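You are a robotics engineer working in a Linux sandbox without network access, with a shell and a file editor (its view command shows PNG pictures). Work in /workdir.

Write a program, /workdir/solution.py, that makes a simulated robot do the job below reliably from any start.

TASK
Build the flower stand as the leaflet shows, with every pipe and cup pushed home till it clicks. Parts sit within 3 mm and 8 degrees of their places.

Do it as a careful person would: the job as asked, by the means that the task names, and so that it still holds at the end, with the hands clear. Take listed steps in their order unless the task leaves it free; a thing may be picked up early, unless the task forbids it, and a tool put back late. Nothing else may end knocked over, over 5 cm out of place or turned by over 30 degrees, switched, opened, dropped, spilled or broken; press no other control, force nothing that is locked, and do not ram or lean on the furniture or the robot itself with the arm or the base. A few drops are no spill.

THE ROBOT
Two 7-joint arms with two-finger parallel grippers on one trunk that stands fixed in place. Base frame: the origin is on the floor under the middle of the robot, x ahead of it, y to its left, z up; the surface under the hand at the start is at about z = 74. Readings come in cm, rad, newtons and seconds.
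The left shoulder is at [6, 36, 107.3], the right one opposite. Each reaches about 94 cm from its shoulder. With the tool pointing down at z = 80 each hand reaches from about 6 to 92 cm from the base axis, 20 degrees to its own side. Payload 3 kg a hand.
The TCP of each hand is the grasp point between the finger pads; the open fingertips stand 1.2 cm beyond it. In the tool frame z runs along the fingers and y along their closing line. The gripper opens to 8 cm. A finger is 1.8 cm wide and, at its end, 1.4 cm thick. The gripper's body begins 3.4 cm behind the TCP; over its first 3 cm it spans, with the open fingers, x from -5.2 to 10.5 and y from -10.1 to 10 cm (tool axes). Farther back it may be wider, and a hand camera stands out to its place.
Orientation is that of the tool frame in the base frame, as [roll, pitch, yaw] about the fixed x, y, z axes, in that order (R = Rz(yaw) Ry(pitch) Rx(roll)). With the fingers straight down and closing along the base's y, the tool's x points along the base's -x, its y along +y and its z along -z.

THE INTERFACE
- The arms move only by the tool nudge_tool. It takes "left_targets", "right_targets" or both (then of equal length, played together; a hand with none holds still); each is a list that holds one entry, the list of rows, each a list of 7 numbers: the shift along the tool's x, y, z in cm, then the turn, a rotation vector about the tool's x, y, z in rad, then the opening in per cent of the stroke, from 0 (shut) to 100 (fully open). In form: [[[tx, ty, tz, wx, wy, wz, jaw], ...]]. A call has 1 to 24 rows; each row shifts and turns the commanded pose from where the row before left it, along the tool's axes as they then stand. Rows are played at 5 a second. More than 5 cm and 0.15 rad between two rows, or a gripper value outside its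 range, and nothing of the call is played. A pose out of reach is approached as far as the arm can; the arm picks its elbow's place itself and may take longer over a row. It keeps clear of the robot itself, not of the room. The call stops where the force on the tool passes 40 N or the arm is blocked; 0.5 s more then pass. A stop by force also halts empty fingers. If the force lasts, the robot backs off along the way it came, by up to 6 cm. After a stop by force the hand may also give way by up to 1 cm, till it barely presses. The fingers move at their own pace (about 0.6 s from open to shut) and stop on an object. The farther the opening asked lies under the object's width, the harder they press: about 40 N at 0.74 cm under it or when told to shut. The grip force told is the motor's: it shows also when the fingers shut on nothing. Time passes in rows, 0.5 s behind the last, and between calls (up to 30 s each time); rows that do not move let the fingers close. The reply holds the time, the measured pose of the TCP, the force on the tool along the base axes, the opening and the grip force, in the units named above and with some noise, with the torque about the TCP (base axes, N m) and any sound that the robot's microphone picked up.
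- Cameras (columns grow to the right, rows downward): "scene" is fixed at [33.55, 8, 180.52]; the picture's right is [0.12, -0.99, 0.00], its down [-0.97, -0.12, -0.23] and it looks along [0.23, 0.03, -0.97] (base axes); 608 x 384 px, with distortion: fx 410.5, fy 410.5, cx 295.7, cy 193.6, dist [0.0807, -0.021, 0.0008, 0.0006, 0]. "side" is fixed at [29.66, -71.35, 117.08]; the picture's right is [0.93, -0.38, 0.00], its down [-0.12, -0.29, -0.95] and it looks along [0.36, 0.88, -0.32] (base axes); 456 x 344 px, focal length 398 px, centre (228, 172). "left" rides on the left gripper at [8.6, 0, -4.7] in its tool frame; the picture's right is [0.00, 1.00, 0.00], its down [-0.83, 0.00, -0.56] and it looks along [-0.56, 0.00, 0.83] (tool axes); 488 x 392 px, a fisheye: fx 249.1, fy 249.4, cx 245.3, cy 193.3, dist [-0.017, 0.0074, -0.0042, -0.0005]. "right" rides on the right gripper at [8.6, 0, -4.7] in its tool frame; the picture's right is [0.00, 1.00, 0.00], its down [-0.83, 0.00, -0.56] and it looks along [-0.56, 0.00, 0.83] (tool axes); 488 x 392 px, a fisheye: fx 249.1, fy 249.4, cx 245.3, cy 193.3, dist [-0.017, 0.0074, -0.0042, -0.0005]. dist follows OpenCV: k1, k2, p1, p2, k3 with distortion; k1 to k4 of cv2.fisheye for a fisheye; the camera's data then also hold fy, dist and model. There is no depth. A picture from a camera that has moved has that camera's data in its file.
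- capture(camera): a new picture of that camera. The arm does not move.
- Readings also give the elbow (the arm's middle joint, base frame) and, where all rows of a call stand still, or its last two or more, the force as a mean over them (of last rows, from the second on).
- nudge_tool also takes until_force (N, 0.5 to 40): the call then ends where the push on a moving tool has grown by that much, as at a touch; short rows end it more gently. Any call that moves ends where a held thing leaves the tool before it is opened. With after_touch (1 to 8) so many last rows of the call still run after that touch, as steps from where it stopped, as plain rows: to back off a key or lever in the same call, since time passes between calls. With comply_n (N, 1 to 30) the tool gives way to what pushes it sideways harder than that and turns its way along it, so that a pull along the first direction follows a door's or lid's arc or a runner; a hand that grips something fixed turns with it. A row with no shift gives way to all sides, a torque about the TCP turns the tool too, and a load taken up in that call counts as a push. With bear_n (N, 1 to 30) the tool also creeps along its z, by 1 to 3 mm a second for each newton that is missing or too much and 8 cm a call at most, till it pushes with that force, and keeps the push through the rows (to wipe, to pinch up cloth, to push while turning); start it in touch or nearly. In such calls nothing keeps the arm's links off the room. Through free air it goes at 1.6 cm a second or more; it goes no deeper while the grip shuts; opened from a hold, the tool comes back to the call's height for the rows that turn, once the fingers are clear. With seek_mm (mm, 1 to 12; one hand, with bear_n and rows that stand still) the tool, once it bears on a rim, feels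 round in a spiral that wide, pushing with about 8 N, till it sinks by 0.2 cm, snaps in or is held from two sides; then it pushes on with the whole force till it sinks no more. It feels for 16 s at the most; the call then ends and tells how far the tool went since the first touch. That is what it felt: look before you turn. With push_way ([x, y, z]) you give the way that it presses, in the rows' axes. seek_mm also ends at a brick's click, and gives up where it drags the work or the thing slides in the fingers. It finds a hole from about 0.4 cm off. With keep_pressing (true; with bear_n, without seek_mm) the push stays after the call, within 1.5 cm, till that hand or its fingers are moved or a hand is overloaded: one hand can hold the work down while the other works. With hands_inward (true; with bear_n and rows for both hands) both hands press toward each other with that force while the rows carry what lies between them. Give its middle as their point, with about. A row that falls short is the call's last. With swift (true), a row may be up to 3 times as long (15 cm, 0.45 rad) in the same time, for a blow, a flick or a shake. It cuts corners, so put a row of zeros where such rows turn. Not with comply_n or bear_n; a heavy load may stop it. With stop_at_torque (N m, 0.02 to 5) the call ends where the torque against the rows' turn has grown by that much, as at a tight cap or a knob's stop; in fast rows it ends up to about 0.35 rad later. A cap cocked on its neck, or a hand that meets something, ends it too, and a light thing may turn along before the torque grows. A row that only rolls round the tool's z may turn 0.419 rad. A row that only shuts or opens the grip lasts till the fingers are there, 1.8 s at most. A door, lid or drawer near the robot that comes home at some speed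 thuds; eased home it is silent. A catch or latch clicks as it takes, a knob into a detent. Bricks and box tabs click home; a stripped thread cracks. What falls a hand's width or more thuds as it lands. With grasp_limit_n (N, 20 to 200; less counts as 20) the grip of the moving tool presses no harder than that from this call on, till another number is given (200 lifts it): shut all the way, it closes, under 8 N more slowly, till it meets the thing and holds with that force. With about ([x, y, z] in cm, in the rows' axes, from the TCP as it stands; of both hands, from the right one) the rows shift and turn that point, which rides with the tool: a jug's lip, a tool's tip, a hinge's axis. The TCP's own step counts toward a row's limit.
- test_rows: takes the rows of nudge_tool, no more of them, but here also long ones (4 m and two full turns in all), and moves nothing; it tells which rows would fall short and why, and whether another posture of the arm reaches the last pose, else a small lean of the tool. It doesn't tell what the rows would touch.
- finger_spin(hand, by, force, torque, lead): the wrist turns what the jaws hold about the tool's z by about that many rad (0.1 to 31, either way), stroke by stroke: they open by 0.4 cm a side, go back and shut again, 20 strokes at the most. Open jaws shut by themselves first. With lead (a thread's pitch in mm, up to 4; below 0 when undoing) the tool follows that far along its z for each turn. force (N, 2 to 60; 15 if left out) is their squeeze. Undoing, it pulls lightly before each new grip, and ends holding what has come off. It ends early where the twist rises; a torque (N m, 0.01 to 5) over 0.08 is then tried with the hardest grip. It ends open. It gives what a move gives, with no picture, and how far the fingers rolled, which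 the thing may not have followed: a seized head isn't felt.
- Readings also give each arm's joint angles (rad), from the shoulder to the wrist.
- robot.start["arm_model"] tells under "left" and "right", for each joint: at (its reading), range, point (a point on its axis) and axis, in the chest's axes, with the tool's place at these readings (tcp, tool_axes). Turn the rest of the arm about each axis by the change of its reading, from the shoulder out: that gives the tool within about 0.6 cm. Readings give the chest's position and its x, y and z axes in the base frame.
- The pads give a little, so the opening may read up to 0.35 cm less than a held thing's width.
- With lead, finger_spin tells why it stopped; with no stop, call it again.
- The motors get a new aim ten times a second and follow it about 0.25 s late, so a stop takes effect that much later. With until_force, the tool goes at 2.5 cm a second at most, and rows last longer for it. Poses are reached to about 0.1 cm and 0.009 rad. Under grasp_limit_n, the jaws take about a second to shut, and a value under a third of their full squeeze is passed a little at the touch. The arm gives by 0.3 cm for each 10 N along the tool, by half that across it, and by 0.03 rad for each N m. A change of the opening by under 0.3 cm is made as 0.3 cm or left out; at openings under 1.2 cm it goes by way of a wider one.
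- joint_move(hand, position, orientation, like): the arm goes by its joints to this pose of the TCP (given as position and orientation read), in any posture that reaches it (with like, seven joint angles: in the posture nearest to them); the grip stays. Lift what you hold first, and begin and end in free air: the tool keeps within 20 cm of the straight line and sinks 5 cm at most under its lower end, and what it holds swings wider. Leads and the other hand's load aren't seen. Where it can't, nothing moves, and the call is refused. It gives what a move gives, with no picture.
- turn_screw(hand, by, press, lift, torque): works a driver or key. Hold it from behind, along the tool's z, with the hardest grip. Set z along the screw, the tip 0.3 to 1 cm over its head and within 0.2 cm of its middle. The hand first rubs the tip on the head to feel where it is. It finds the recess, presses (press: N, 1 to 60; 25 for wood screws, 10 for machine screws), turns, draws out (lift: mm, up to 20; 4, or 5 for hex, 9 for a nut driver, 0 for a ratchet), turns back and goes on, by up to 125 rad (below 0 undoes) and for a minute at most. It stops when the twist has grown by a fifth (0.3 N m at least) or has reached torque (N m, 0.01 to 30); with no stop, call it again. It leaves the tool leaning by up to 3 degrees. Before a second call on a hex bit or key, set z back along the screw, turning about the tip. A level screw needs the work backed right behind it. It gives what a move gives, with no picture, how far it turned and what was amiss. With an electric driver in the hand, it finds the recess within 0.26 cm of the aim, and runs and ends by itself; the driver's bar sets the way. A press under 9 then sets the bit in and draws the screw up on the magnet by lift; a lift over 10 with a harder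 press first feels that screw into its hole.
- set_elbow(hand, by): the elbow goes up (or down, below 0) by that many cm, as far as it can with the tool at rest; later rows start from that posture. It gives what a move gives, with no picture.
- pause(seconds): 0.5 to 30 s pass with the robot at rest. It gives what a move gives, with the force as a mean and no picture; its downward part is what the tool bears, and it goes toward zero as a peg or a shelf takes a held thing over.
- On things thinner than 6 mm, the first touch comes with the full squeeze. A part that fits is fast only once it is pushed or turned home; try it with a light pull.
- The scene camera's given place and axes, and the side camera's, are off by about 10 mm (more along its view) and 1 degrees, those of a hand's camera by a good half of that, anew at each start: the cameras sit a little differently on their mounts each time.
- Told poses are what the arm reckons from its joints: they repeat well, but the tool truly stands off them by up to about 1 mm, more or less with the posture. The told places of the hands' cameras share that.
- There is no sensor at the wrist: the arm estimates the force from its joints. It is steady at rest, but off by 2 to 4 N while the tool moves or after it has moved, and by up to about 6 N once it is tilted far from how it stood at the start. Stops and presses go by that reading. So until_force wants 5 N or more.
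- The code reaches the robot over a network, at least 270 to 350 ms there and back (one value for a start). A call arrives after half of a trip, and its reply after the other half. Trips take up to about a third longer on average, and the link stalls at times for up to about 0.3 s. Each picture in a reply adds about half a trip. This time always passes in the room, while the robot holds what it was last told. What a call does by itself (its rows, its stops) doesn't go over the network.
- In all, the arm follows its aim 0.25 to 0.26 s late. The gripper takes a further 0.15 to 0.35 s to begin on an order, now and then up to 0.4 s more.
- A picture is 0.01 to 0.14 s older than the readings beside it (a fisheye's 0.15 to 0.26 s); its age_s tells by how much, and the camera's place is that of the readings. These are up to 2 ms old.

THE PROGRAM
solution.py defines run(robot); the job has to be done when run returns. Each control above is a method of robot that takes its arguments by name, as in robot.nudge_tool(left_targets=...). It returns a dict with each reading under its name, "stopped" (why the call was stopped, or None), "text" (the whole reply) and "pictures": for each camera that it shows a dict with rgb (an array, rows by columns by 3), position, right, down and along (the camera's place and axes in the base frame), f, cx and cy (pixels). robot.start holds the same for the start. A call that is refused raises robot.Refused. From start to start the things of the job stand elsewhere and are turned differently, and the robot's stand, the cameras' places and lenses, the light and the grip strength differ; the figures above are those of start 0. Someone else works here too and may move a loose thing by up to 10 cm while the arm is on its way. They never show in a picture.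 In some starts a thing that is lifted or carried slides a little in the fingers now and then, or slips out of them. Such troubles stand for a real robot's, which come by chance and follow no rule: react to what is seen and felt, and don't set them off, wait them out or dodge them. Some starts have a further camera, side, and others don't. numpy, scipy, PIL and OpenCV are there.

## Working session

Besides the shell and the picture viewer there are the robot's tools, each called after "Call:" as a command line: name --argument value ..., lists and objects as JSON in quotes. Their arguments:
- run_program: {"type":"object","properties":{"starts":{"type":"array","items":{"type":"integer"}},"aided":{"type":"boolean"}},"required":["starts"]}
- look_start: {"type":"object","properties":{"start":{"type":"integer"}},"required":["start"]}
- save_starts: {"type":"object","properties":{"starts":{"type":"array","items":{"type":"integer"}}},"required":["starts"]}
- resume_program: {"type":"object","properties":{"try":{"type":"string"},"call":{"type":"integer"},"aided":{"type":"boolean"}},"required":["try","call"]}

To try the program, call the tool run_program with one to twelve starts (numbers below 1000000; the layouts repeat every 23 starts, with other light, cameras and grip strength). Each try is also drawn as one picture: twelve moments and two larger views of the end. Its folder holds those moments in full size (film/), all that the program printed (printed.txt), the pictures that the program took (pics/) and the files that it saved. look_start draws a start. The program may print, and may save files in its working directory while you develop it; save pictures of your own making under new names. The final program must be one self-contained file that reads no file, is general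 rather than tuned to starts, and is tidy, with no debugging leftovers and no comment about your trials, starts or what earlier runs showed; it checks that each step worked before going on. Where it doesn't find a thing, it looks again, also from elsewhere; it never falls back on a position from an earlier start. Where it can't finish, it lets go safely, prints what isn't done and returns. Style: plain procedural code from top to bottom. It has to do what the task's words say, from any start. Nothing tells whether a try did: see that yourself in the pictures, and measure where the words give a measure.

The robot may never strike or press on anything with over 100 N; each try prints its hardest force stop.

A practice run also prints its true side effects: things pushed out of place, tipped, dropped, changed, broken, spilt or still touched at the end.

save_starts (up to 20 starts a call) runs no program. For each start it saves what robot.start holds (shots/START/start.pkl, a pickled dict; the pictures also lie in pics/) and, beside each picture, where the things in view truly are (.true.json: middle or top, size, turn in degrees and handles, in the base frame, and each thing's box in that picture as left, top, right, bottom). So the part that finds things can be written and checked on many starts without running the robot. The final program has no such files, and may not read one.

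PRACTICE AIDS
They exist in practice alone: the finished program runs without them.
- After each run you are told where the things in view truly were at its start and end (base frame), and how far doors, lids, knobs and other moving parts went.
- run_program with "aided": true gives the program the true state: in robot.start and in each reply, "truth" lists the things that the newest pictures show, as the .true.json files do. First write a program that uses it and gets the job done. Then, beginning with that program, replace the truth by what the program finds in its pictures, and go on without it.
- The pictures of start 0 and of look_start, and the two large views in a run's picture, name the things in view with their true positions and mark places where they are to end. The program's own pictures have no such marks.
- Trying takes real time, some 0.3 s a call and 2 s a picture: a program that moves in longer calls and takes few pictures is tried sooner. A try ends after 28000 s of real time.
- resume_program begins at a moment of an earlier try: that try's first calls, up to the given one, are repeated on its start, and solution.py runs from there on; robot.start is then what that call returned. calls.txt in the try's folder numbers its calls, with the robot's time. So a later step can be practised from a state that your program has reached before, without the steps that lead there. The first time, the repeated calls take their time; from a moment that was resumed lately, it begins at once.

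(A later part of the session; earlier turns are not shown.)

```bash
cd /workdir; cat dev/p1*.py dev/p2*.py dev/p3*.py
```

```text
import itertools
import math

import cv2
import numpy as np
from scipy.spatial import cKDTree
from scipy.spatial.transform import Rotation

cv2.setNumThreads(1)
X, Y, Z = np.eye(3)
HANDS = ("left", "right")
RANDOM = np.random.default_rng(0)
TRACE = []  # DEV


def unit(v):
    return v / np.maximum(np.linalg.norm(v, axis=-1, keepdims=True), 1e-12)


def frame(R=np.eye(3), p=(0, 0, 0)):
    T = np.eye(4)
    T[:3, :3], T[:3, 3] = R, p
    return T


def turn(axis, degrees):
    return Rotation.from_rotvec(np.asarray(axis, float) * math.radians(degrees)).as_matrix()


def rotvec(R):
    return Rotation.from_matrix(R).as_rotvec()


def twist(v):
    return frame(Rotation.from_rotvec(v[3:]).as_matrix(), v[:3])


def inverse(T):
    return frame(T[:3, :3].T, -T[:3, :3].T @ T[:3, 3])


def carry(T, points):
    return np.asarray(points, float) @ T[:3, :3].T + T[:3, 3]


def shifted(T, by):
    return frame(T[:3, :3], T[:3, 3] + by)


def align(a, b):
    """The smallest rotation that takes direction a to direction b."""
    axis = np.cross(a, b)
    return Rotation.from_rotvec(unit(axis) * math.atan2(np.linalg.norm(axis), np.dot(a, b))).as_matrix()


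def angle(a, b):
    return math.degrees(math.atan2(np.linalg.norm(np.cross(a, b)), np.dot(a, b)))


# ---------------------------------------------------------------- the things of the job (cm)

DEPTH = 1.8
VOXEL = 0.1


def lathe(profile, colour, origin=(0, 0, 0), axis=Z):
    """A solid of revolution; the profile lists (height, radius) along the outside and on into a bore."""
    return frame(align(Z, np.array(axis, float)), origin), np.array(profile, float), colour


def spigot(r):
    return [(0, 0), (0, r - 0.1), (0.15, r)]


def socket(end, r):
    return [(end - 2.2, r + 0.35), (end, r + 0.35), (end, r + 0.03), (end - DEPTH, r + 0.03), (end - DEPTH, 0)]


def pipe(length, r, colour):
    return [lathe(spigot(r) + [(length - 2.6, r)] + socket(length, r), colour)]


def cup(r, rim):
    return [lathe(spigot(r) + [(DEPTH, r), (DEPTH, r + 0.35), (2.3, r + 0.35), (3.8, rim), (5.2, rim), (5.2, rim - 0.25),
                               (3.9, rim - 0.25), (3.0, 0)], "green")]


def ball(r, colour):
    a = np.linspace(0, math.pi, 13)
    return lathe(np.column_stack([-r * np.cos(a), r * np.sin(a)]), colour)


def rod(a, b, r, colour):
    return lathe([(0, r), (math.dist(a, b), r)], colour, a, np.subtract(b, a))


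def fork_arm(side, r):
    bend = [(0, 0, 4)] + [(side * (4.3 + 1.2 * math.sin(a)), 0, 5.2 - 1.2 * math.cos(a)) for a in np.linspace(0, math.pi / 2, 6)]
    return ([rod(a, b, 1.0, "white") for a, b in zip(bend, bend[1:])]
            + [lathe([(5.2, 1.0), (5.4, 1.0)] + socket(8.0, r), "white", (5.5 * side, 0, 0))])


def around(radius, step):
    n = max(8, round(2 * math.pi * radius / step))
    a = np.arange(n) * 2 * math.pi / n
    return np.column_stack([np.cos(a), np.sin(a), 0 * a])


def between(a, b, step):
    n = max(1, round(math.dist(a, b) / step))
    return a + (np.arange(n)[:, None] + 0.5) / n * np.subtract(b, a)


def table_of(*columns):
    n = max(len(c) for c in columns if np.ndim(c) == 2)
    return np.hstack([np.broadcast_to(c, (n, np.shape(c)[-1])) for c in columns])


def turned_shape(*pieces):
    """Flank and crease samples for outlines, a voxel solid for sight lines, and skin points for clearances."""
    flanks, creases, skin = [], [], []
    for T, profile, _ in pieces:
        R, steps = T[:3, :3], np.diff(profile, axis=0)
        normals = unit(steps[:, ::-1] * [-1, 1])
        for i, normal in enumerate(normals):
            if normal[1] > 0.2:
                hr = between(profile[i], profile[i + 1], 0.25)
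                flanks.append(table_of(carry(T, hr[:, :1] * Z), R[:, 2], hr[:, 1:], normal))
            if normal[1] > -0.2:
                skin += [carry(T, h * Z + r * around(r, 0.5)) for h, r in between(profile[i], profile[i + 1], 0.5)]
            h, r = profile[i]
            if i and steps[i - 1, 0] * steps[i, 1] < steps[i - 1, 1] * steps[i, 0]:
                out = around(r, 0.25)
                faces = [(n[0] * Z + n[1] * out) @ R.T for n in normals[i - 1:i + 1]]
                creases.append(table_of(carry(T, h * Z + r * out), np.cross(Z, out) @ R.T, *faces, [normal[1] < -0.9]))
    skin = np.vstack(skin)
    low = skin.min(0) - 3 * VOXEL
    cells = np.moveaxis(np.indices(np.ceil((skin.max(0) - low) / VOXEL).astype(int) + 3), 0, -1) * VOXEL + low
    solid, core = np.zeros(cells.shape[:3], bool), {}
    for T, profile, colour in pieces:
        section = np.zeros((800, 400), np.uint8)
        closed = np.vstack([profile, profile[[-1, 0]] * [1, 0]])
        cv2.fillPoly(section, [np.int32(np.round(closed[:, ::-1] * 50 + [0, 150]))], 1)
        depth = cv2.distanceTransform(section, cv2.DIST_L2, 5) / 50
        local = carry(inverse(T), cells)
        depth = depth[np.clip(np.int32(local[..., 2] * 50 + 150.5), 0, 799),
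                      np.minimum(np.int32(np.hypot(local[..., 0], local[..., 1]) * 50 + 0.5), 399)]
        solid |= depth > 0.1
        core.setdefault(colour, []).append(cells[depth > min(0.5, 0.8 * depth.max())])
    return dict(flanks=np.vstack(flanks), creases=np.vstack(creases), skin=skin, solid=solid, low=low,
                core={colour: np.vstack(points) for colour, points in core.items()})


def slab_shape(size, holes=()):
    half, creases = np.array(size) / 2, []
    for i, j, k in ((0, 1, 2), (1, 2, 0), (2, 0, 1)):
        for a in (-np.eye(3)[j], np.eye(3)[j]):
            for b in (-np.eye(3)[k], np.eye(3)[k]):
                along = np.eye(3)[i]
                creases.append(table_of(between((a + b - along) * half, (a + b + along) * half, 0.7), along, a, b, [0]))
    for x, y, r in holes:
        out = around(r, 0.25)
        creases.append(table_of([x, y, half[2]] + r * out, np.cross(Z, out), Z, -out, [1]))
    creases = np.vstack(creases)
    border = creases[creases[:, 2] > 0.9 * half[2], :3]
    return dict(flanks=np.zeros((0, 9)), creases=creases, half=half, holes=holes, skin=creases[:, :3],
                core={"wood": np.clip(border, 1.2 - half, half - 1.2) * [1, 1, 0]})


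def fingers_shape():
    """The edges of the open fingers that the hand's own camera sees."""
    lines = [((0.6, 4.15, 1.17), (0.6, 4.8, 1.17)), ((0.88, 4.94, -0.4), (0.88, 4.94, 0.8)),
             ((0.7, 4.85, -0.53), (-0.7, 4.85, -0.53)), ((-0.88, 4.1, -0.53), (-0.88, 4.7, -0.53)),
             ((-0.88, 4.0, -0.4), (-0.88, 4.0, 0.0)), ((0.88, 5.43, -0.4), (0.88, 5.43, 0.8)),
             ((0.9, 5.65, -0.75), (1.04, 6.45, -2.05)), ((1.05, 6.55, -2.4), (1.05, 6.55, -3.1))]
    lines = np.vstack([lines, np.array(lines) * [1, -1, 1]])
    creases = np.vstack([table_of(between(a, b, 0.1), unit(b - a), X, Z, [1]) for a, b in lines])
    return dict(flanks=np.zeros((0, 9)), creases=creases, skin=creases[:, :3])


SHAPES = {
    "fingers": fingers_shape(),
    "board": slab_shape((35, 76, 0.9)),
    "block": slab_shape((25.6, 19.6, 1.6), [(-10, -7.2, 0.85), (-10, -0.5, 1.05), (-10, 7, 1.05),
                                            (0, -5, 0.85), (0, 5, 1.05), (10, 1, 1.05)]),
    "rest": slab_shape((24.6, 3.0, 1.5)),
    "leaflet": slab_shape((35, 47, 1.0)),
    "hub": turned_shape(ball(1.7, "grey"), lathe([(1.0, 1.35)] + socket(3.9, 1.0), "grey"),
                        *[lathe([(1.0, 1.35)] + socket(3.6, 1.0), "grey", axis=turn(Z, a) @ X) for a in (0, 90, 180, 270)]),
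    "leg": turned_shape(lathe(spigot(1.0) + [(9.3, 1.0)], "white"),
                        lathe([(9.0, 0), (9.0, 1.4), (9.3, 1.7), (11.5, 1.7), (11.8, 1.4), (11.8, 0)], "dark")),
    "upright": turned_shape(*pipe(9.3, 1.0, "grey")),
    "ring": turned_shape(lathe([(0, 2), (0, 2.9), (2, 2.9), (2, 1.5), (0, 1.5), (0, 2)], "dark")),
    "fork": turned_shape(lathe(spigot(1.0) + [(DEPTH, 1.0), (DEPTH, 1.3), (4.0, 1.3)], "white"),
                         *fork_arm(1, 1.0), *fork_arm(-1, 0.8)),
    "long riser": turned_shape(*pipe(9.8, 1.0, "white")),
    "short riser": turned_shape(*pipe(6.6, 0.8, "white")),
    "wide cup": turned_shape(*cup(1.0, 2.6)),
    "narrow cup": turned_shape(*cup(0.8, 2.0)),
}

# How each thing can rest on a level surface: its lean from upright and its roll about its own axis, and the turn that brings it onto itself.
RESTS = {
    "board": [(0, 0, 180)], "block": [(0, 0, 360)],
    "hub": [(0, 0, 90)], "leg": [(89, 0, 360)], "ring": [(0, 0, 1)],
    "upright": [(87, 0, 360)], "long riser": [(87, 0, 360)], "short riser": [(85, 0, 360)],
    "fork": [(0, 0, 360), (91, 90, 360), (91, -90, 360)],
    "wide cup": [(0, 0, 1), (67, 0, 360), (90, 0, 360), (180, 0, 1)],
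    "narrow cup": [(0, 0, 1), (72, 0, 360), (90, 0, 360), (180, 0, 1)],
}
LEGS = ["leg 1", "leg 2", "leg 3", "leg 4"]
PARTS = ["hub"] + LEGS + ["upright", "ring", "fork", "long riser", "short riser", "wide cup", "narrow cup"]
FIXTURES = ["board", "block", "rest", "leaflet"]


def kind_of(name):
    return name.rstrip(" 1234")


def shape_of(name):
    return SHAPES[kind_of(name)]


def middle_of(name):
    skin = shape_of(name)["skin"]
    return (skin.min(0) + skin.max(0)) / 2


def resting(name, lean, roll):
    """The pose in which a thing rests on the plane z = 0 with its middle over the origin."""
    R = turn(Y, lean) @ turn(Z, roll)
    return frame(R, -(R @ middle_of(name)) * [1, 1, 0] - Z * (shape_of(name)["creases"][:, :3] @ R[2]).min())


# ---------------------------------------------------------------- arm kinematics

ARMS = {}


def read_arms(start):
    chest = frame(np.array(start["chest axes"]).T, start["chest position"])
    for hand, model in start["arm_model"].items():
        axes = unit(np.array(model["axis"]) @ chest[:3, :3].T)
        tool = Rotation.from_matrix(chest[:3, :3] @ np.array(model["tool_axes"]).T).as_matrix()
        ARMS[hand] = dict(at=np.array(model["at"]), range=np.array(model["range"]), axes=axes,
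                          cross=np.array([np.cross(np.eye(3), a) for a in axes]),
                          points=carry(chest, model["point"]), tool=frame(tool, carry(chest, model["tcp"])))


def tool_pose(readings, hand):
    return frame(Rotation.from_euler("xyz", readings[hand + "_orientation"]).as_matrix(), readings[hand + "_position"])


def corners(*sections):
    """The corners of a block whose sections are given as (z, x from, x to, y from, y to)."""
    return np.array([(x, y, s[0]) for s in sections for x in s[1:3] for y in s[3:5]], float)


def gripper_blocks(width):
    """The gripper as convex blocks in the tool frame."""
    finger = [corners((1.22, -0.88, 0.88, 0, 1.42), (-0.5, -0.9, 0.9, 0, 1.65)),
              corners((-0.5, -0.9, 0.9, 0.3, 1.65), (-2.0, -1.05, 1.05, 0.6, 2.62), (-3.4, -1.05, 1.05, 0, 2.62))]
    body = [corners((-3.4, -1.9, 1.9, y, y + 3.4), (-7, -2.7, 2.7, y, y + 3.4)) for y in np.arange(-10.2, 10, 3.4)]
    return [(block + Y * width / 2) * [1, side, 1] for side in (1, -1) for block in finger] + body


def forward(hand, q):
    """For rows of joint angles: the tool's poses, a point on each joint's axis, and the axes."""
    arm = ARMS[hand]
    R, t = np.tile(np.eye(3), (len(q), 1, 1)), np.zeros((len(q), 3))
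    points, axes = [], []
    for i, K in enumerate(arm["cross"]):
        points.append(R @ arm["points"][i] + t)
        axes.append(R @ arm["axes"][i])
        d = (q[:, i] - arm["at"][i])[:, None, None]
        R = R @ (np.eye(3) + np.sin(d) * K + (1 - np.cos(d)) * (K @ K))
        t = points[-1] - R @ arm["points"][i]
    T = np.tile(np.eye(4), (len(q), 1, 1))
    T[:, :3, :3], T[:, :3, 3] = R, t
    return T @ arm["tool"], np.stack(points, 1), np.stack(axes, 1)


def joint_room(hand, q):
    low, high = ARMS[hand]["range"].T
    return np.minimum(q - low, high - q).min(-1)


def solve_joints(hand, goals, seed=None):
    """Joint angles for many tool poses, and which of the poses they reach. With a seed the posture stays near it."""
    arm = ARMS[hand]
    low, high = arm["range"].T
    if seed is None:
        q = np.tile([0, 0.6, 0, 1.5, 0, 0.9, 0], (len(goals), 1)).astype(float)
        out = goals[:, :3, 3] - 15 * goals[:, :3, 2] - arm["points"][0]
        q[:, 0] = np.arctan2(out[:, 1], out[:, 0]) * arm["axes"][0, 2]
        T, _, axes = forward(hand, q)
        rest = Rotation.from_matrix(T[:, :3, :3].transpose(0, 2, 1) @ goals[:, :3, :3]).as_quat()
        q[:, 6] = 2 * np.arctan2(rest[:, 2], rest[:, 3]) * np.sign((axes[:, 6] * T[:, :3, 2]).sum(1))
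    else:
        q = np.array(np.broadcast_to(seed, (len(goals), 7)), float)
    rounds = 30 if seed is None else 12
    for n in range(rounds + 1):
        if seed is None and n < 15:
            middle = (low[6] + high[6]) / 2
            q[:, 6] = (q[:, 6] - middle + math.pi) % (2 * math.pi) - math.pi + middle
        T, points, axes = forward(hand, q)
        miss = np.hstack([goals[:, :3, 3] - T[:, :3, 3],
                          20 * Rotation.from_matrix(goals[:, :3, :3] @ T[:, :3, :3].transpose(0, 2, 1), ).as_rotvec()])
        if n == rounds:
            return q, (np.linalg.norm(miss, axis=1) < 0.1) & (joint_room(hand, q) > 0.03)
        J = np.concatenate([np.cross(axes, T[:, None, :3, 3] - points), 20 * axes], 2).transpose(0, 2, 1)
        wish = np.maximum(low + 0.45 - q, 0) - np.maximum(q - high + 0.45, 0)
        if seed is None:
            wish -= q * [0, 0, 0.25, 0, 0.1, 0, 0]
        wish *= 0.6 * (n < rounds - 4)
        miss -= (J @ wish[:, :, None])[:, :, 0]
        step = wish + (J.transpose(0, 2, 1) @ np.linalg.solve(J @ J.transpose(0, 2, 1) + 0.5 * np.eye(6), miss[:, :, None]))[:, :, 0]
        q += step / np.maximum(1, np.abs(step).max(1, keepdims=True) / 0.4)
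        q[:, :6] = np.clip(q[:, :6], low[:6], high[:6])
        q[:, 3] = np.maximum(q[:, 3], 0.52)
```

```bash
cd /workdir; kill 3651; cat dev/p4*.py dev/p5*.py
```

```text
# ---------------------------------------------------------------- pictures, and fitting shapes to their edges

NOMINAL_MOUNT = frame(np.column_stack([Y, (-0.828, 0, -0.561), (-0.561, 0, 0.828)]), (8.6, 0, -4.72))
MOUNTS = {hand: NOMINAL_MOUNT.copy() for hand in HANDS}
POSES = {}
HELD = {}


def pose_in(view, name):
    """POSES holds a thing's pose in the base frame, or in the tool frame while a hand holds it."""
    return view["tools"][HELD[name]] @ POSES[name] if name in HELD else POSES[name]


def camera_of(view):
    return view["tools"][view["hand"]] @ MOUNTS[view["hand"]]


def project(view, points):
    local, lens = carry(inverse(camera_of(view)), points), view["lens"]
    r = np.hypot(local[..., 0], local[..., 1]) + 1e-9
    t = np.minimum(np.arctan2(r, local[..., 2]), 1.5)
    k, tt = lens["dist"], t * t
    s = t * (1 + tt * (k[0] + tt * (k[1] + tt * (k[2] + tt * k[3])))) / r
    return np.stack([lens["cx"] + lens["f"] * s * local[..., 0], lens["cy"] + lens["fy"] * s * local[..., 1]], -1).astype(np.float32)


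def sample(image, pixels, how=cv2.INTER_LINEAR):
    return cv2.remap(image, np.atleast_2d(pixels[..., 0]), np.atleast_2d(pixels[..., 1]), how).reshape(pixels.shape[:-1] + image.shape[2:])


def free_range(view):
    """For each pixel, how far the camera sees before a gripper or the rim of the lens is in the way."""
    rows, columns = np.indices(view["image"].shape[:2])
    inside = (np.hypot(columns - view["lens"]["cx"], rows - view["lens"]["cy"]) < 236) & (rows > 3) & (rows < rows.max() - 3)
    free, eye = np.where(inside, 1e3, 0).astype(np.float32), camera_of(view)[:3, 3]
    for hand in HANDS:
        for corners in gripper_blocks(view["widths"][hand]):
            corners = carry(view["tools"][hand], corners)
            if angle(corners.mean(0) - eye, camera_of(view)[:3, 2]) < 80:
                patch = cv2.fillConvexPoly(np.zeros(free.shape, np.uint8), cv2.convexHull(np.int32(project(view, corners))), 1)
                free[patch > 0] = np.minimum(free[patch > 0], np.linalg.norm(corners - eye, axis=1).min())
    return cv2.erode(free, np.ones((7, 7)))


def outline(shape, eye):
    """Points and outward normals of the edges that a shape shows to an eye, in the shape's own frame."""
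    centre, axis, r, rise, spread = np.split(shape["flanks"], [3, 6, 7, 8], axis=1)
    height = ((eye - centre) * axis).sum(1, keepdims=True)
    aside = eye - centre - height * axis
    cos = (spread * r - rise * height) / (spread * np.linalg.norm(aside, axis=1, keepdims=True) + 1e-9)
    seen, points, normals = np.abs(cos[:, 0]) < 1, [], []
    for sign in (1, -1):
        out = cos * unit(aside) + sign * np.sqrt(np.maximum(1 - cos ** 2, 0)) * np.cross(axis, unit(aside))
        points.append((centre + r * out)[seen])
        normals.append((rise * axis + spread * out)[seen])
    spot, along, face, other, always = np.split(shape["creases"], [3, 6, 9, 12], axis=1)
    shown = [((eye - spot) * n).sum(1) > 0 for n in (face, other)]
    seen = np.where(always[:, 0] > 0, shown[0], shown[0] != shown[1])
    across = unit(np.cross(along, eye - spot))
    across *= np.where((across * np.where(always > 0, other, face + other)).sum(1, keepdims=True) < 0, -1, 1)
    return np.vstack(points + [spot[seen]]), np.vstack(normals + [across[seen]])


def hidden(shape, points, eye):
    if "half" in shape:
        ends = (np.array([-1, 1])[:, None, None] * (shape["half"] - 0.15) - points) / (eye - points + 1e-9)
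        return np.maximum(ends.min(0).max(1), 0) < ends.max(0).min(1)
    ray, middle = unit(eye - points), shape["low"] + VOXEL / 2 * np.array(shape["solid"].shape)
    radius, nearest = np.linalg.norm(middle - shape["low"]), ((middle - points) * ray).sum(1)
    hit = np.linalg.norm(points + np.maximum(nearest, 0)[:, None] * ray - middle, axis=1) < radius
    steps = np.maximum(nearest[hit, None] - radius, 0) + np.arange(0, 2 * radius, 0.15)
    cells = np.int32((points[hit, None] + steps[..., None] * ray[hit, None] - shape["low"]) / VOXEL + 0.5)
    hit[hit] = shape["solid"].ravel()[np.ravel_multi_index(np.moveaxis(cells, -1, 0), shape["solid"].shape, mode="clip")].any(1)
    return hit


def visible_edges(view, name, screens=POSES):
    eye, T = camera_of(view)[:3, 3], pose_in(view, name)
    points, normals = outline(shape_of(name), carry(inverse(T), eye))
    if name.startswith("fingers"):
        seen = np.full(len(points), HELD[name] == view["hand"])
    else:
        placed = carry(T, points)
        seen = sample(view["free"], project(view, placed), cv2.INTER_NEAREST) > np.linalg.norm(placed - eye, axis=1)
        for other in screens:
            if seen.any() and not other.startswith("fingers"):
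                back = inverse(pose_in(view, other))
                seen[seen] = ~hidden(shape_of(other), carry(back, placed[seen]), carry(back, eye))
    return points[seen], normals[seen]


def find_edges(view, points, normals, reach):
    """How many pixels out along its normal each edge lies in the picture, how clear it is, and a pixel's size there."""
    pixel = np.linalg.norm(points - camera_of(view)[:3, 3], axis=1) / view["lens"]["f"]
    offsets = np.arange(-reach - 1.5, reach + 1.6, 0.5)
    start = project(view, points)
    way = project(view, points + normals * pixel[:, None]) - start
    profile = sample(view["image"], np.float32(start[:, None] + offsets[:, None] * way[:, None]), cv2.INTER_CUBIC)
    slope = np.linalg.norm(profile[:, 4:] - profile[:, :-4], axis=2) / view["grain"]
    before, here, after, offsets = slope[:, :-2], slope[:, 1:-1], slope[:, 2:], offsets[3:-3]
    worth = np.sqrt(here) * (here >= before) * (here >= after) * np.exp(-0.7 * (offsets / reach) ** 2)
    best = np.arange(len(points)), worth.argmax(1)
    shift = 0.25 * (before - after)[best] / np.minimum((before - 2 * here + after)[best], -1e-6)
    clear = (worth[best] > 0) * here[best] ** 2 / (here[best] ** 2 + 9)
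    return offsets[best[1]] + np.clip(shift, -0.25, 0.25), clear, pixel


def fit(bodies, views, reaches, calibrate=False):
    """Moves rigid bodies, each given as (names, spread of shift in cm and turn in degrees), onto the pictures' edges."""
    spreads = [spread for _, spread in bodies] + [[1, 1, 1, 1.5, 1.5, 1.5] if calibrate else [1e-4] * 6] * len(HANDS)
    prior = (np.array(spreads) * ([1] * 3 + [math.pi / 180] * 3)).ravel() ** -2.0
    moved, edges = np.zeros(len(prior)), {}
    for n, reach in enumerate(reaches):
        information, pull = np.diag(prior), -prior * moved
        pivots = [carry(POSES[names[0]], middle_of(names[0])) for names, _ in bodies]
        for v, view in enumerate(views):
            camera = camera_of(view)
            for b, (names, _) in enumerate(bodies):
                if n % 4 == 0:
                    edges.update({(v, name): visible_edges(view, name) for name in names})
                local = np.vstack([carry(POSES[name], edges[v, name][0]) for name in names])
                across = np.vstack([edges[v, name][1] @ POSES[name][:3, :3].T for name in names])
                if len(local) == 0:
                    continue
                parent = view["tools"][HELD[names[0]]] if names[0] in HELD else np.eye(4)
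                points, normals = carry(parent, local), across @ parent[:3, :3].T
                miss, clear, pixel = find_edges(view, points, normals, reach)
                weight = clear / (1 + (miss / (0.35 * reach)) ** 2) / (1.5 * pixel) ** 2
                J = np.hstack([across, np.cross(local - pivots[b], across), -normals @ camera[:3, :3],
                               -np.cross(points - camera[:3, 3], normals) @ camera[:3, :3]])
                slots = np.r_[6 * b + np.arange(6), 6 * (len(bodies) + HANDS.index(view["hand"])) + np.arange(6)]
                information[np.ix_(slots, slots)] += J.T @ (J * weight[:, None])
                pull[slots] += J.T @ (weight * miss * pixel)
        step = np.linalg.solve(information, pull)
        moved += step
        step = step.reshape(-1, 6)
        for (names, _), pivot, change in zip(bodies, pivots, step):
            for name in names:
                POSES[name] = frame(p=pivot) @ twist(change) @ frame(p=-pivot) @ POSES[name]
        for hand, change in zip(HANDS, step[len(bodies):]):
            MOUNTS[hand] = MOUNTS[hand] @ twist(change)


def support(names, views):
    """How well the pictures bear out a body's outline (0 to 1), also in its weakest direction, and how much of it they show."""
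    rows = [np.zeros((0, 4))]
    for view in views:
        for name in names:
            T = pose_in(view, name)
            points, normals = visible_edges(view, name)
            if len(points):
                normals = normals @ T[:3, :3].T
                miss, clear, pixel = find_edges(view, carry(T, points), normals, 2)
                rows.append(np.column_stack([normals, clear * np.exp(-0.5 * (miss / np.maximum(1, 0.07 / pixel)) ** 2)]))
    normals, good = np.split(np.vstack(rows), [3], axis=1)
    if len(good) < 20:
        return 0.0, len(good)
    weights = np.maximum(normals @ around(1, 0.4).T, 0) ** 4
    weakest = (((good * weights).sum(0) + 2 * good.mean()) / (weights.sum(0) + 2)).min()
    return math.sqrt(good.mean() * weakest), len(good)


def make_view(hand, picture, readings):
    image = cv2.GaussianBlur(picture["rgb"].astype(np.float32), (0, 0), 0.6)
    grain = np.median(np.linalg.norm(image[40:250, 82:412] - image[40:250, 80:410], axis=2))
    view = dict(hand=hand, lens=picture, image=image, grain=max(grain, 2.0),
                tools={h: tool_pose(readings, h) for h in HANDS}, widths={h: readings[h + "_gripper_width"] for h in HANDS})
    view["free"] = free_range(view)
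    return view


# ---------------------------------------------------------------- finding things

COLOURS = ["wood", "white", "grey", "dark", "green"]
CASTS = {}
CELL, LAYER, LAYERS = 0.3, 0.6, 18
TABLE = 74.0
BARE = {}


def seat_camera(hand, views):
    """Finds how the camera sits on its mount, roughly, from where it sees the open fingers."""
    views = [view for view in views if view["hand"] == hand]
    shade = cv2.GaussianBlur(np.mean([np.log(view["image"].mean(2) + 20) for view in views], 0), (0, 0), 1.5)
    slope = np.dstack([cv2.Sobel(shade, cv2.CV_32F, 1, 0), cv2.Sobel(shade, cv2.CV_32F, 0, 1)])
    view = dict(views[0], tools={hand: np.eye(4)})
    points, normals = (column[::3] for column in outline(SHAPES["fingers"], MOUNTS[hand][:3, 3]))
    way = unit(project(view, points + 0.05 * normals) - project(view, points))
    shifts = np.indices((33, 25, 33)).reshape(3, -1).T * 0.14 - [2.24, 1.68, 2.24]
    scores = [np.tanh(np.abs((sample(slope, project(view, points - part[:, None])) * way).sum(2))).sum(1)
              for part in np.array_split(shifts, 8)]
    MOUNTS[hand] = shifted(MOUNTS[hand], shifts[np.argmax(np.concatenate(scores))])


def ramp(value, zero, one):
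    return np.clip((value - zero) / (one - zero), 0, 1)


def warmth_of(image):
    return (image[..., 0] - image[..., 2]) / (image.mean(2) + 10)


def colours_of(view):
    """How much each pixel looks like each of COLOURS, whatever the light."""
    if "colours" not in view:
        image = view["image"]
        shade = image.mean(2)
        wood = ramp(warmth_of(image) - CASTS[view["hand"]], 0.15, 0.35)
        green = ramp((image[..., 1] - np.maximum(image[..., 0], image[..., 2])) / (shade + 10), 0.08, 0.25)
        light = cv2.medianBlur(np.uint8(shade / (1.25 - 0.25 * wood))[::4, ::4].copy(), 25)
        shade = shade / (cv2.resize(light, shade.shape[::-1]) + 1.0)
        plain = (1 - wood) * (1 - green)
        view["colours"] = np.float32([wood, plain * ramp(shade, 0.7, 1.15), plain * ramp(shade, 0.25, 0.5) * ramp(shade, 1.3, 0.9),
                                      (1 - green) * ramp(shade, 0.8, 0.55), green])
    return view["colours"]


def colour_match(name, views):
    votes = []
    for view in views:
        for colour, core in shape_of(name)["core"].items():
            pixels = project(view, carry(pose_in(view, name), core[::len(core) // 40 + 1]))
            votes += list(sample(colours_of(view)[COLOURS.index(colour)], pixels)[sample(view["free"], pixels, cv2.INTER_NEAREST) > 100])
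    return np.mean(votes) if votes else 0.0


def edge_layers(views, low, high, layers=LAYERS):
    """Level slices through the space over the table, holding the edge directions and colours on which the views agree."""
    size = np.int32((np.array(high) - low) / CELL / 4) + 1
    grid = (np.moveaxis(np.indices(size), 0, -1) * 4 + 1.5) * CELL + low
    total = np.zeros((layers, 8, *(4 * size)), np.float32)
    for view in views:
        eye, image = camera_of(view)[:3, 3], cv2.GaussianBlur(view["image"], (0, 0), 0.7)
        for layer, sums in enumerate(total):
            points = np.dstack([grid, np.full(size, TABLE + 0.2 + layer * LAYER)])
            pixels = cv2.resize(project(view, points), None, fx=4, fy=4)
            sight = np.linalg.norm(points - eye, axis=2)
            weight = cv2.resize(np.float32(ramp((eye[2] - points[..., 2]) / sight, 0.5, 0.8) * 35 / sight), None, fx=4, fy=4)
            weight *= sample(view["free"], pixels, cv2.INTER_NEAREST) > 100
            flat = sample(image, pixels)
            dx, dy = (cv2.Sobel(flat, cv2.CV_32F, *order, scale=0.25 / view["grain"]) for order in ((0, 1), (1, 0)))
            xx, yy, xy = (cv2.transform(a * b, np.ones((1, 3))) for a, b in ((dx, dx), (dy, dy), (dx, dy)))
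            sums[:2] += np.array([xx - yy, 2 * xy]) * (weight / (0.6 * (xx + yy) + 0.6 * cv2.GaussianBlur(xx + yy, (0, 0), 2) + 16))
            sums[2:7] += np.array([sample(plane, pixels) for plane in colours_of(view)]) * weight
            sums[7] += weight
    total[:, :7] /= total[:, 7:] + 0.15
    return dict(low=np.array(low), layers=total[:, :7])


def guesses(names, inner, rest, period, space, floors):
    """The poses, best first, at which a body in one resting pose matches the slices, on floors given by their heights over the table."""
    layers, found, edges, cores = space["layers"], [], [], []
    for name, T in zip(names, rest @ inner):
        shape, eye = shape_of(name), carry(inverse(T), [0.01, 0, 60])
        points, normals = outline(shape, eye)
        normals = normals @ T[:3, :3].T
        edges.append(table_of(carry(T, points) + 0.05 * normals, normals)[~hidden(shape, points, eye)])
        cores += [table_of(carry(T, core[::len(core) // 12 + 1]), [2 + COLOURS.index(c)]) for c, core in shape["core"].items()]
    edges, cores = (rows[rows[:, 2] < LAYER * len(layers) - max(floors) - 0.3] for rows in (np.vstack(edges), np.vstack(cores)))
    lengthwise = np.abs(edges[:, 3]) > np.abs(edges[:, 4])
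    groups = [group[np.linspace(0, len(group) - 1, 22).astype(int)] for group in (edges[lengthwise], edges[~lengthwise])]
    for floor in floors:
        best, best_yaw = np.zeros((2, *layers.shape[2:]), np.float32)
        for yaw in np.arange(0, period, min(10, 45 / np.hypot(edges[:, 0], edges[:, 1]).max())):
            R, sums, terms = turn(Z, yaw), np.zeros((3, *best.shape), np.float32), [(2, p, int(p[3]), 1 / len(cores)) for p in cores]
            for which, group in enumerate(groups):
                for point, twice in zip(group, 2 * (np.arctan2(group[:, 4], group[:, 3]) + math.radians(yaw))):
                    terms += [(which, point, 0, math.cos(twice) / len(group)), (which, point, 1, math.sin(twice) / len(group))]
            for which, point, channel, weight in terms:
                x, y, z = (round(v) for v in (R @ point[:3] + Z * (floor - 0.2)) / [CELL, CELL, LAYER])
                into = sums[which, max(-x, 0):best.shape[0] - max(x, 0), max(-y, 0):best.shape[1] - max(y, 0)]
                cv2.scaleAdd(layers[max(z, 0), channel, max(x, 0):, max(y, 0):][:into.shape[0], :into.shape[1]], weight, into, into)
            score = np.sqrt(np.maximum(sums[0], 0) * np.maximum(sums[1], 0)) * (0.1 + sums[2])
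            best_yaw[score > best] = yaw
            best = np.maximum(best, score)
        for x, y in np.argwhere((best == cv2.dilate(best, np.ones((7, 7)))) & (best > 0.2 * best.max())):
            spot = [*(space["low"] + CELL * np.array([x, y])), TABLE + floor]
            found.append((best[x, y], frame(turn(Z, best_yaw[x, y]), spot) @ rest))
    return sorted(found, key=lambda guess: -guess[0])


def slab_gap(points, slabs=FIXTURES, holes=False):
    """How far points are from the table and the slabs on it; below zero inside them."""
    gap = points[..., 2] - TABLE
    for name in slabs:
        if name in POSES:
            local = carry(inverse(POSES[name]), points)
            out = np.concatenate([np.abs(local[..., :2]), local[..., 2:]], -1) - SHAPES[name]["half"]
            distance = np.linalg.norm(np.maximum(out, 0), axis=-1) + np.minimum(out.max(-1), 0)
            for x, y, r in SHAPES[name]["holes"] if holes else []:
                distance[np.linalg.norm(local[..., :2] - [x, y], axis=-1) < r + 0.5] = np.inf
            gap = np.minimum(gap, distance)
    return gap


def skin_of(names):
    return np.vstack([carry(POSES[name], shape_of(name)["skin"]) for name in names])


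def floor_gap(names):
    return slab_gap(skin_of(names), [name for name in FIXTURES if name not in names + ["rest"]], True).min()


def overlaps(names):
    own, others = ([carry(POSES[name], core[::9]) for name in group for core in shape_of(name)["core"].values()]
                   for group in (names, [name for name in PARTS if name in POSES and name not in names]))
    return bool(others) and (cKDTree(np.vstack(others)).query(np.vstack(own), distance_upper_bound=0.7)[0] < 0.7).mean() > 0.05


def worth_of(names, views):
    """How believable it is that a body lies at its pose: by its outline, its colour, and by resting in plain sight."""
    share, length = support(names, views)
    whole = sum(len(visible_edges(view, name, names)[0]) for view in views for name in names)
    gap = floor_gap(names)
    return (share * (0.5 + 0.5 * colour_match(names[0], views)) * ramp(length / (whole + 1), 0.1, 0.6) * ramp(length, 20, 100)
            * ramp(gap, -1.0, -0.4) * (0.7 + 0.3 * ramp(gap, 0.9, 0.3)) * (not overlaps(names)))


def best_views(names, views, count=5):
    """The views that show a body most, and from nearest."""
    marks = skin_of(names)[::40]
    sizes = np.array([(sample(view["free"], project(view, marks), cv2.INTER_NEAREST) > 100).mean()
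                      / np.linalg.norm(marks.mean(0) - camera_of(view)[:3, 3]) for view in views])
    return [views[i] for i in np.argsort(-sizes)[:count] if sizes[i] > 0]


def locate(names, views, space, floors=(0.2, 0.9, 2.5), tries=10):
    """Searches the slices for a rigid body and leaves it at its most believable pose. Tells how believable that is."""
    inner = np.array([inverse(POSES[names[0]]) @ POSES[name] for name in names] if len(names) > 1 else [np.eye(4)])
    single, rests, best, best_worth = names[0] in PARTS and len(names) == 1, RESTS[kind_of(names[0])], np.eye(4), 0
    spread = [1, 1, 0.4, 8, 8, 15] if single else [1, 1, 0.2, 0.2, 0.2, 5]
    for lean, roll, period in rests:
        tried, period = [], period if len(names) == 1 else 360
        for _, pose in guesses(names, inner, resting(names[0], lean, roll), period, space, floors)[:150]:
            POSES.update(zip(names, pose @ inner))
            marks = skin_of(names)[::40]
            if any(np.abs(marks - other).max() < 0.9 for other in tried) or abs(floor_gap(names)) > 1.1 or overlaps(names):
                continue
            tried.append(marks)
            near = best_views(names, views)
            fit([(names, spread)], near, [5, 4, 3, 3, 2, 2, 2, 2] if single else [8, 6, 5, 4, 3, 2])
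            worth = worth_of(names, near)
            TRACE.append((names[0], worth, 0, 0, POSES[names[0]]))  # DEV
            if worth > best_worth:
                best, best_worth = POSES[names[0]], worth
            if len(tried) > tries / len(rests):
                break
    POSES.update(zip(names, best @ inner))
    return best_worth


def calibrate(views, names, reaches):
    """Fits the cameras' mounts together with the open fingers and the things named."""
    fingers = {"fingers %d" % (i + 1): hand for i, hand in enumerate(HANDS)}
    HELD.update(fingers)
    POSES.update({name: np.eye(4) for name in fingers})
    fit([([name], [1e-4] * 6) for name in fingers]
        + [([name], [1, 1, 1, 0.1, 0.1, 3] if name in FIXTURES else [1, 1, 1, 8, 8, 8]) for name in names], views, reaches, True)
    for name in fingers:
        del HELD[name], POSES[name]
    for view in views:
        view["free"] = free_range(view)


def find_board(views):
    for hand in HANDS:
        seat_camera(hand, views)
    calibrate(views, [], [4, 3, 2, 2])
    for hand in HANDS:
        CASTS[hand] = min(np.percentile(warmth_of(v["image"])[v["free"] > 100], 25) for v in views if v["hand"] == hand)
    found = locate(["board"], views, edge_layers(views, (20, -75), (115, 75), 3), [0.0], 3) > 0.03
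    if POSES["board"][0, 0] < 0:
        POSES["board"] = POSES["board"] @ frame(turn(Z, 180))
    return found


def stereo_points(views):
    """Points in the room at which features of two views meet."""
    features, points = [], [np.zeros((0, 3))]
    for view in views:
        lens = view["lens"]
        spots, looks = cv2.SIFT_create(contrastThreshold=0.02).detectAndCompute(lens["rgb"], np.uint8(view["free"] > 100))
        if len(spots) > 10:
            K = np.array([[lens["f"], 0, lens["cx"]], [0, lens["fy"], lens["cy"]], [0, 0, 1]])
            flat = cv2.fisheye.undistortPoints(np.float64([[spot.pt] for spot in spots]), K, np.float64(lens["dist"]))[:, 0]
            features.append((camera_of(view)[:3, 3], unit(table_of(flat, [1])) @ camera_of(view)[:3, :3].T, looks))
    for (a, rays_a, looks_a), (b, rays_b, looks_b) in itertools.combinations(features, 2):
        pairs = [(m.queryIdx, m.trainIdx) for m, rival in cv2.BFMatcher().knnMatch(looks_a, looks_b, 2) if m.distance < 0.75 * rival.distance]
        if pairs and 8 < math.dist(a, b) < 45:
            u, w = rays_a[np.array(pairs)[:, 0]], rays_b[np.array(pairs)[:, 1]]
            across, sine = unit(np.cross(u, w)), np.linalg.norm(np.cross(u, w), axis=1) + 1e-9
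            depth = (np.cross(b - a, w) * across).sum(1) / sine
            points.append((a + depth[:, None] * u)[(np.abs(across @ (b - a)) < 0.3) & (depth > 10) & (depth < 80) & (sine > 0.14)])
    return np.vstack(points)


def find_leaflet(views):
    """Finds the leaflet as the steep plane that holds most features, so that the arms can keep off it."""
    points = stereo_points(views)
    points, sheet = points[slab_gap(points) > 2.5], []
    for a, b, c in RANDOM.choice(points, (500, 3)) if len(points) else []:
        normal = unit(np.cross(b - a, c - a))
        inliers = points[np.abs((points - a) @ normal) < 0.5]
        if 0.2 < abs(normal[2]) < 0.85 and len(inliers) > len(sheet):
            sheet = inliers
    if len(sheet) > 30:
        middle = sheet.mean(0)
        normal = np.linalg.svd(sheet - middle, full_matrices=False)[2][2]
        normal *= np.sign(normal[2])
        side = unit(np.cross(normal, Z))
        up = np.cross(side, normal)
        middle += side * np.percentile((sheet - middle) @ side, [1.5, 98.5]).mean() + up * (17 - (middle[2] - TABLE) / up[2])
        POSES["leaflet"] = frame(np.column_stack([up, side, normal]), middle - 0.4 * normal)


def find_bare_table(views):
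    """Maps, for the table beside the board, how far each spot is from any edge, mark or thing."""
    low = POSES["board"][:2, 3] - [35, 75]
    grid = np.dstack([np.moveaxis(np.indices((140, 300)), 0, -1) * 0.5 + low, np.full((140, 300), TABLE)])
    rough, seen = np.zeros((2, *grid.shape[:2]))
    for view in views:
        pixels = project(view, grid)
        weight = (sample(view["free"], pixels, cv2.INTER_NEAREST) > 100) * ramp(unit(camera_of(view)[:3, 3] - grid)[..., 2], 0.5, 0.8)
        flat = np.log(sample(cv2.GaussianBlur(view["image"], (0, 0), 0.8), pixels) + 25)
        rough += weight * np.linalg.norm(np.dstack([cv2.Sobel(flat, -1, 1, 0), cv2.Sobel(flat, -1, 0, 1)]), axis=2) / 8
        seen += weight
    beside = slab_gap(grid + 0.01 * Z - Z * TABLE + Z * POSES["board"][2, 3], ["board"]) > 0
    smooth = np.uint8((rough < 0.035 * seen) & (seen > 0.7) & beside)
    labels = cv2.connectedComponents(smooth, connectivity=4)[1]
    touching = np.unique(labels[(cv2.dilate(np.uint8(~beside), np.ones((11, 11))) > 0) & (smooth > 0)])
    BARE.update(low=low, room=0.5 * cv2.distanceTransform(np.uint8(np.isin(labels, touching)), cv2.DIST_L2, 5))


def find_rest(views):
    """The notched rest is mostly hidden; it lies across under the legs."""
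    under = np.median([carry(POSES[leg], 2.5 * Z) for leg in LEGS if leg in POSES], 0)
    POSES["rest"] = frame(POSES["board"][:3, :3], [*under[:2], TABLE + 1.65])
    fit([(["rest"], [1, 1, 0.1, 0.1, 0.1, 2])], views, [6, 5, 4, 3, 2])
```

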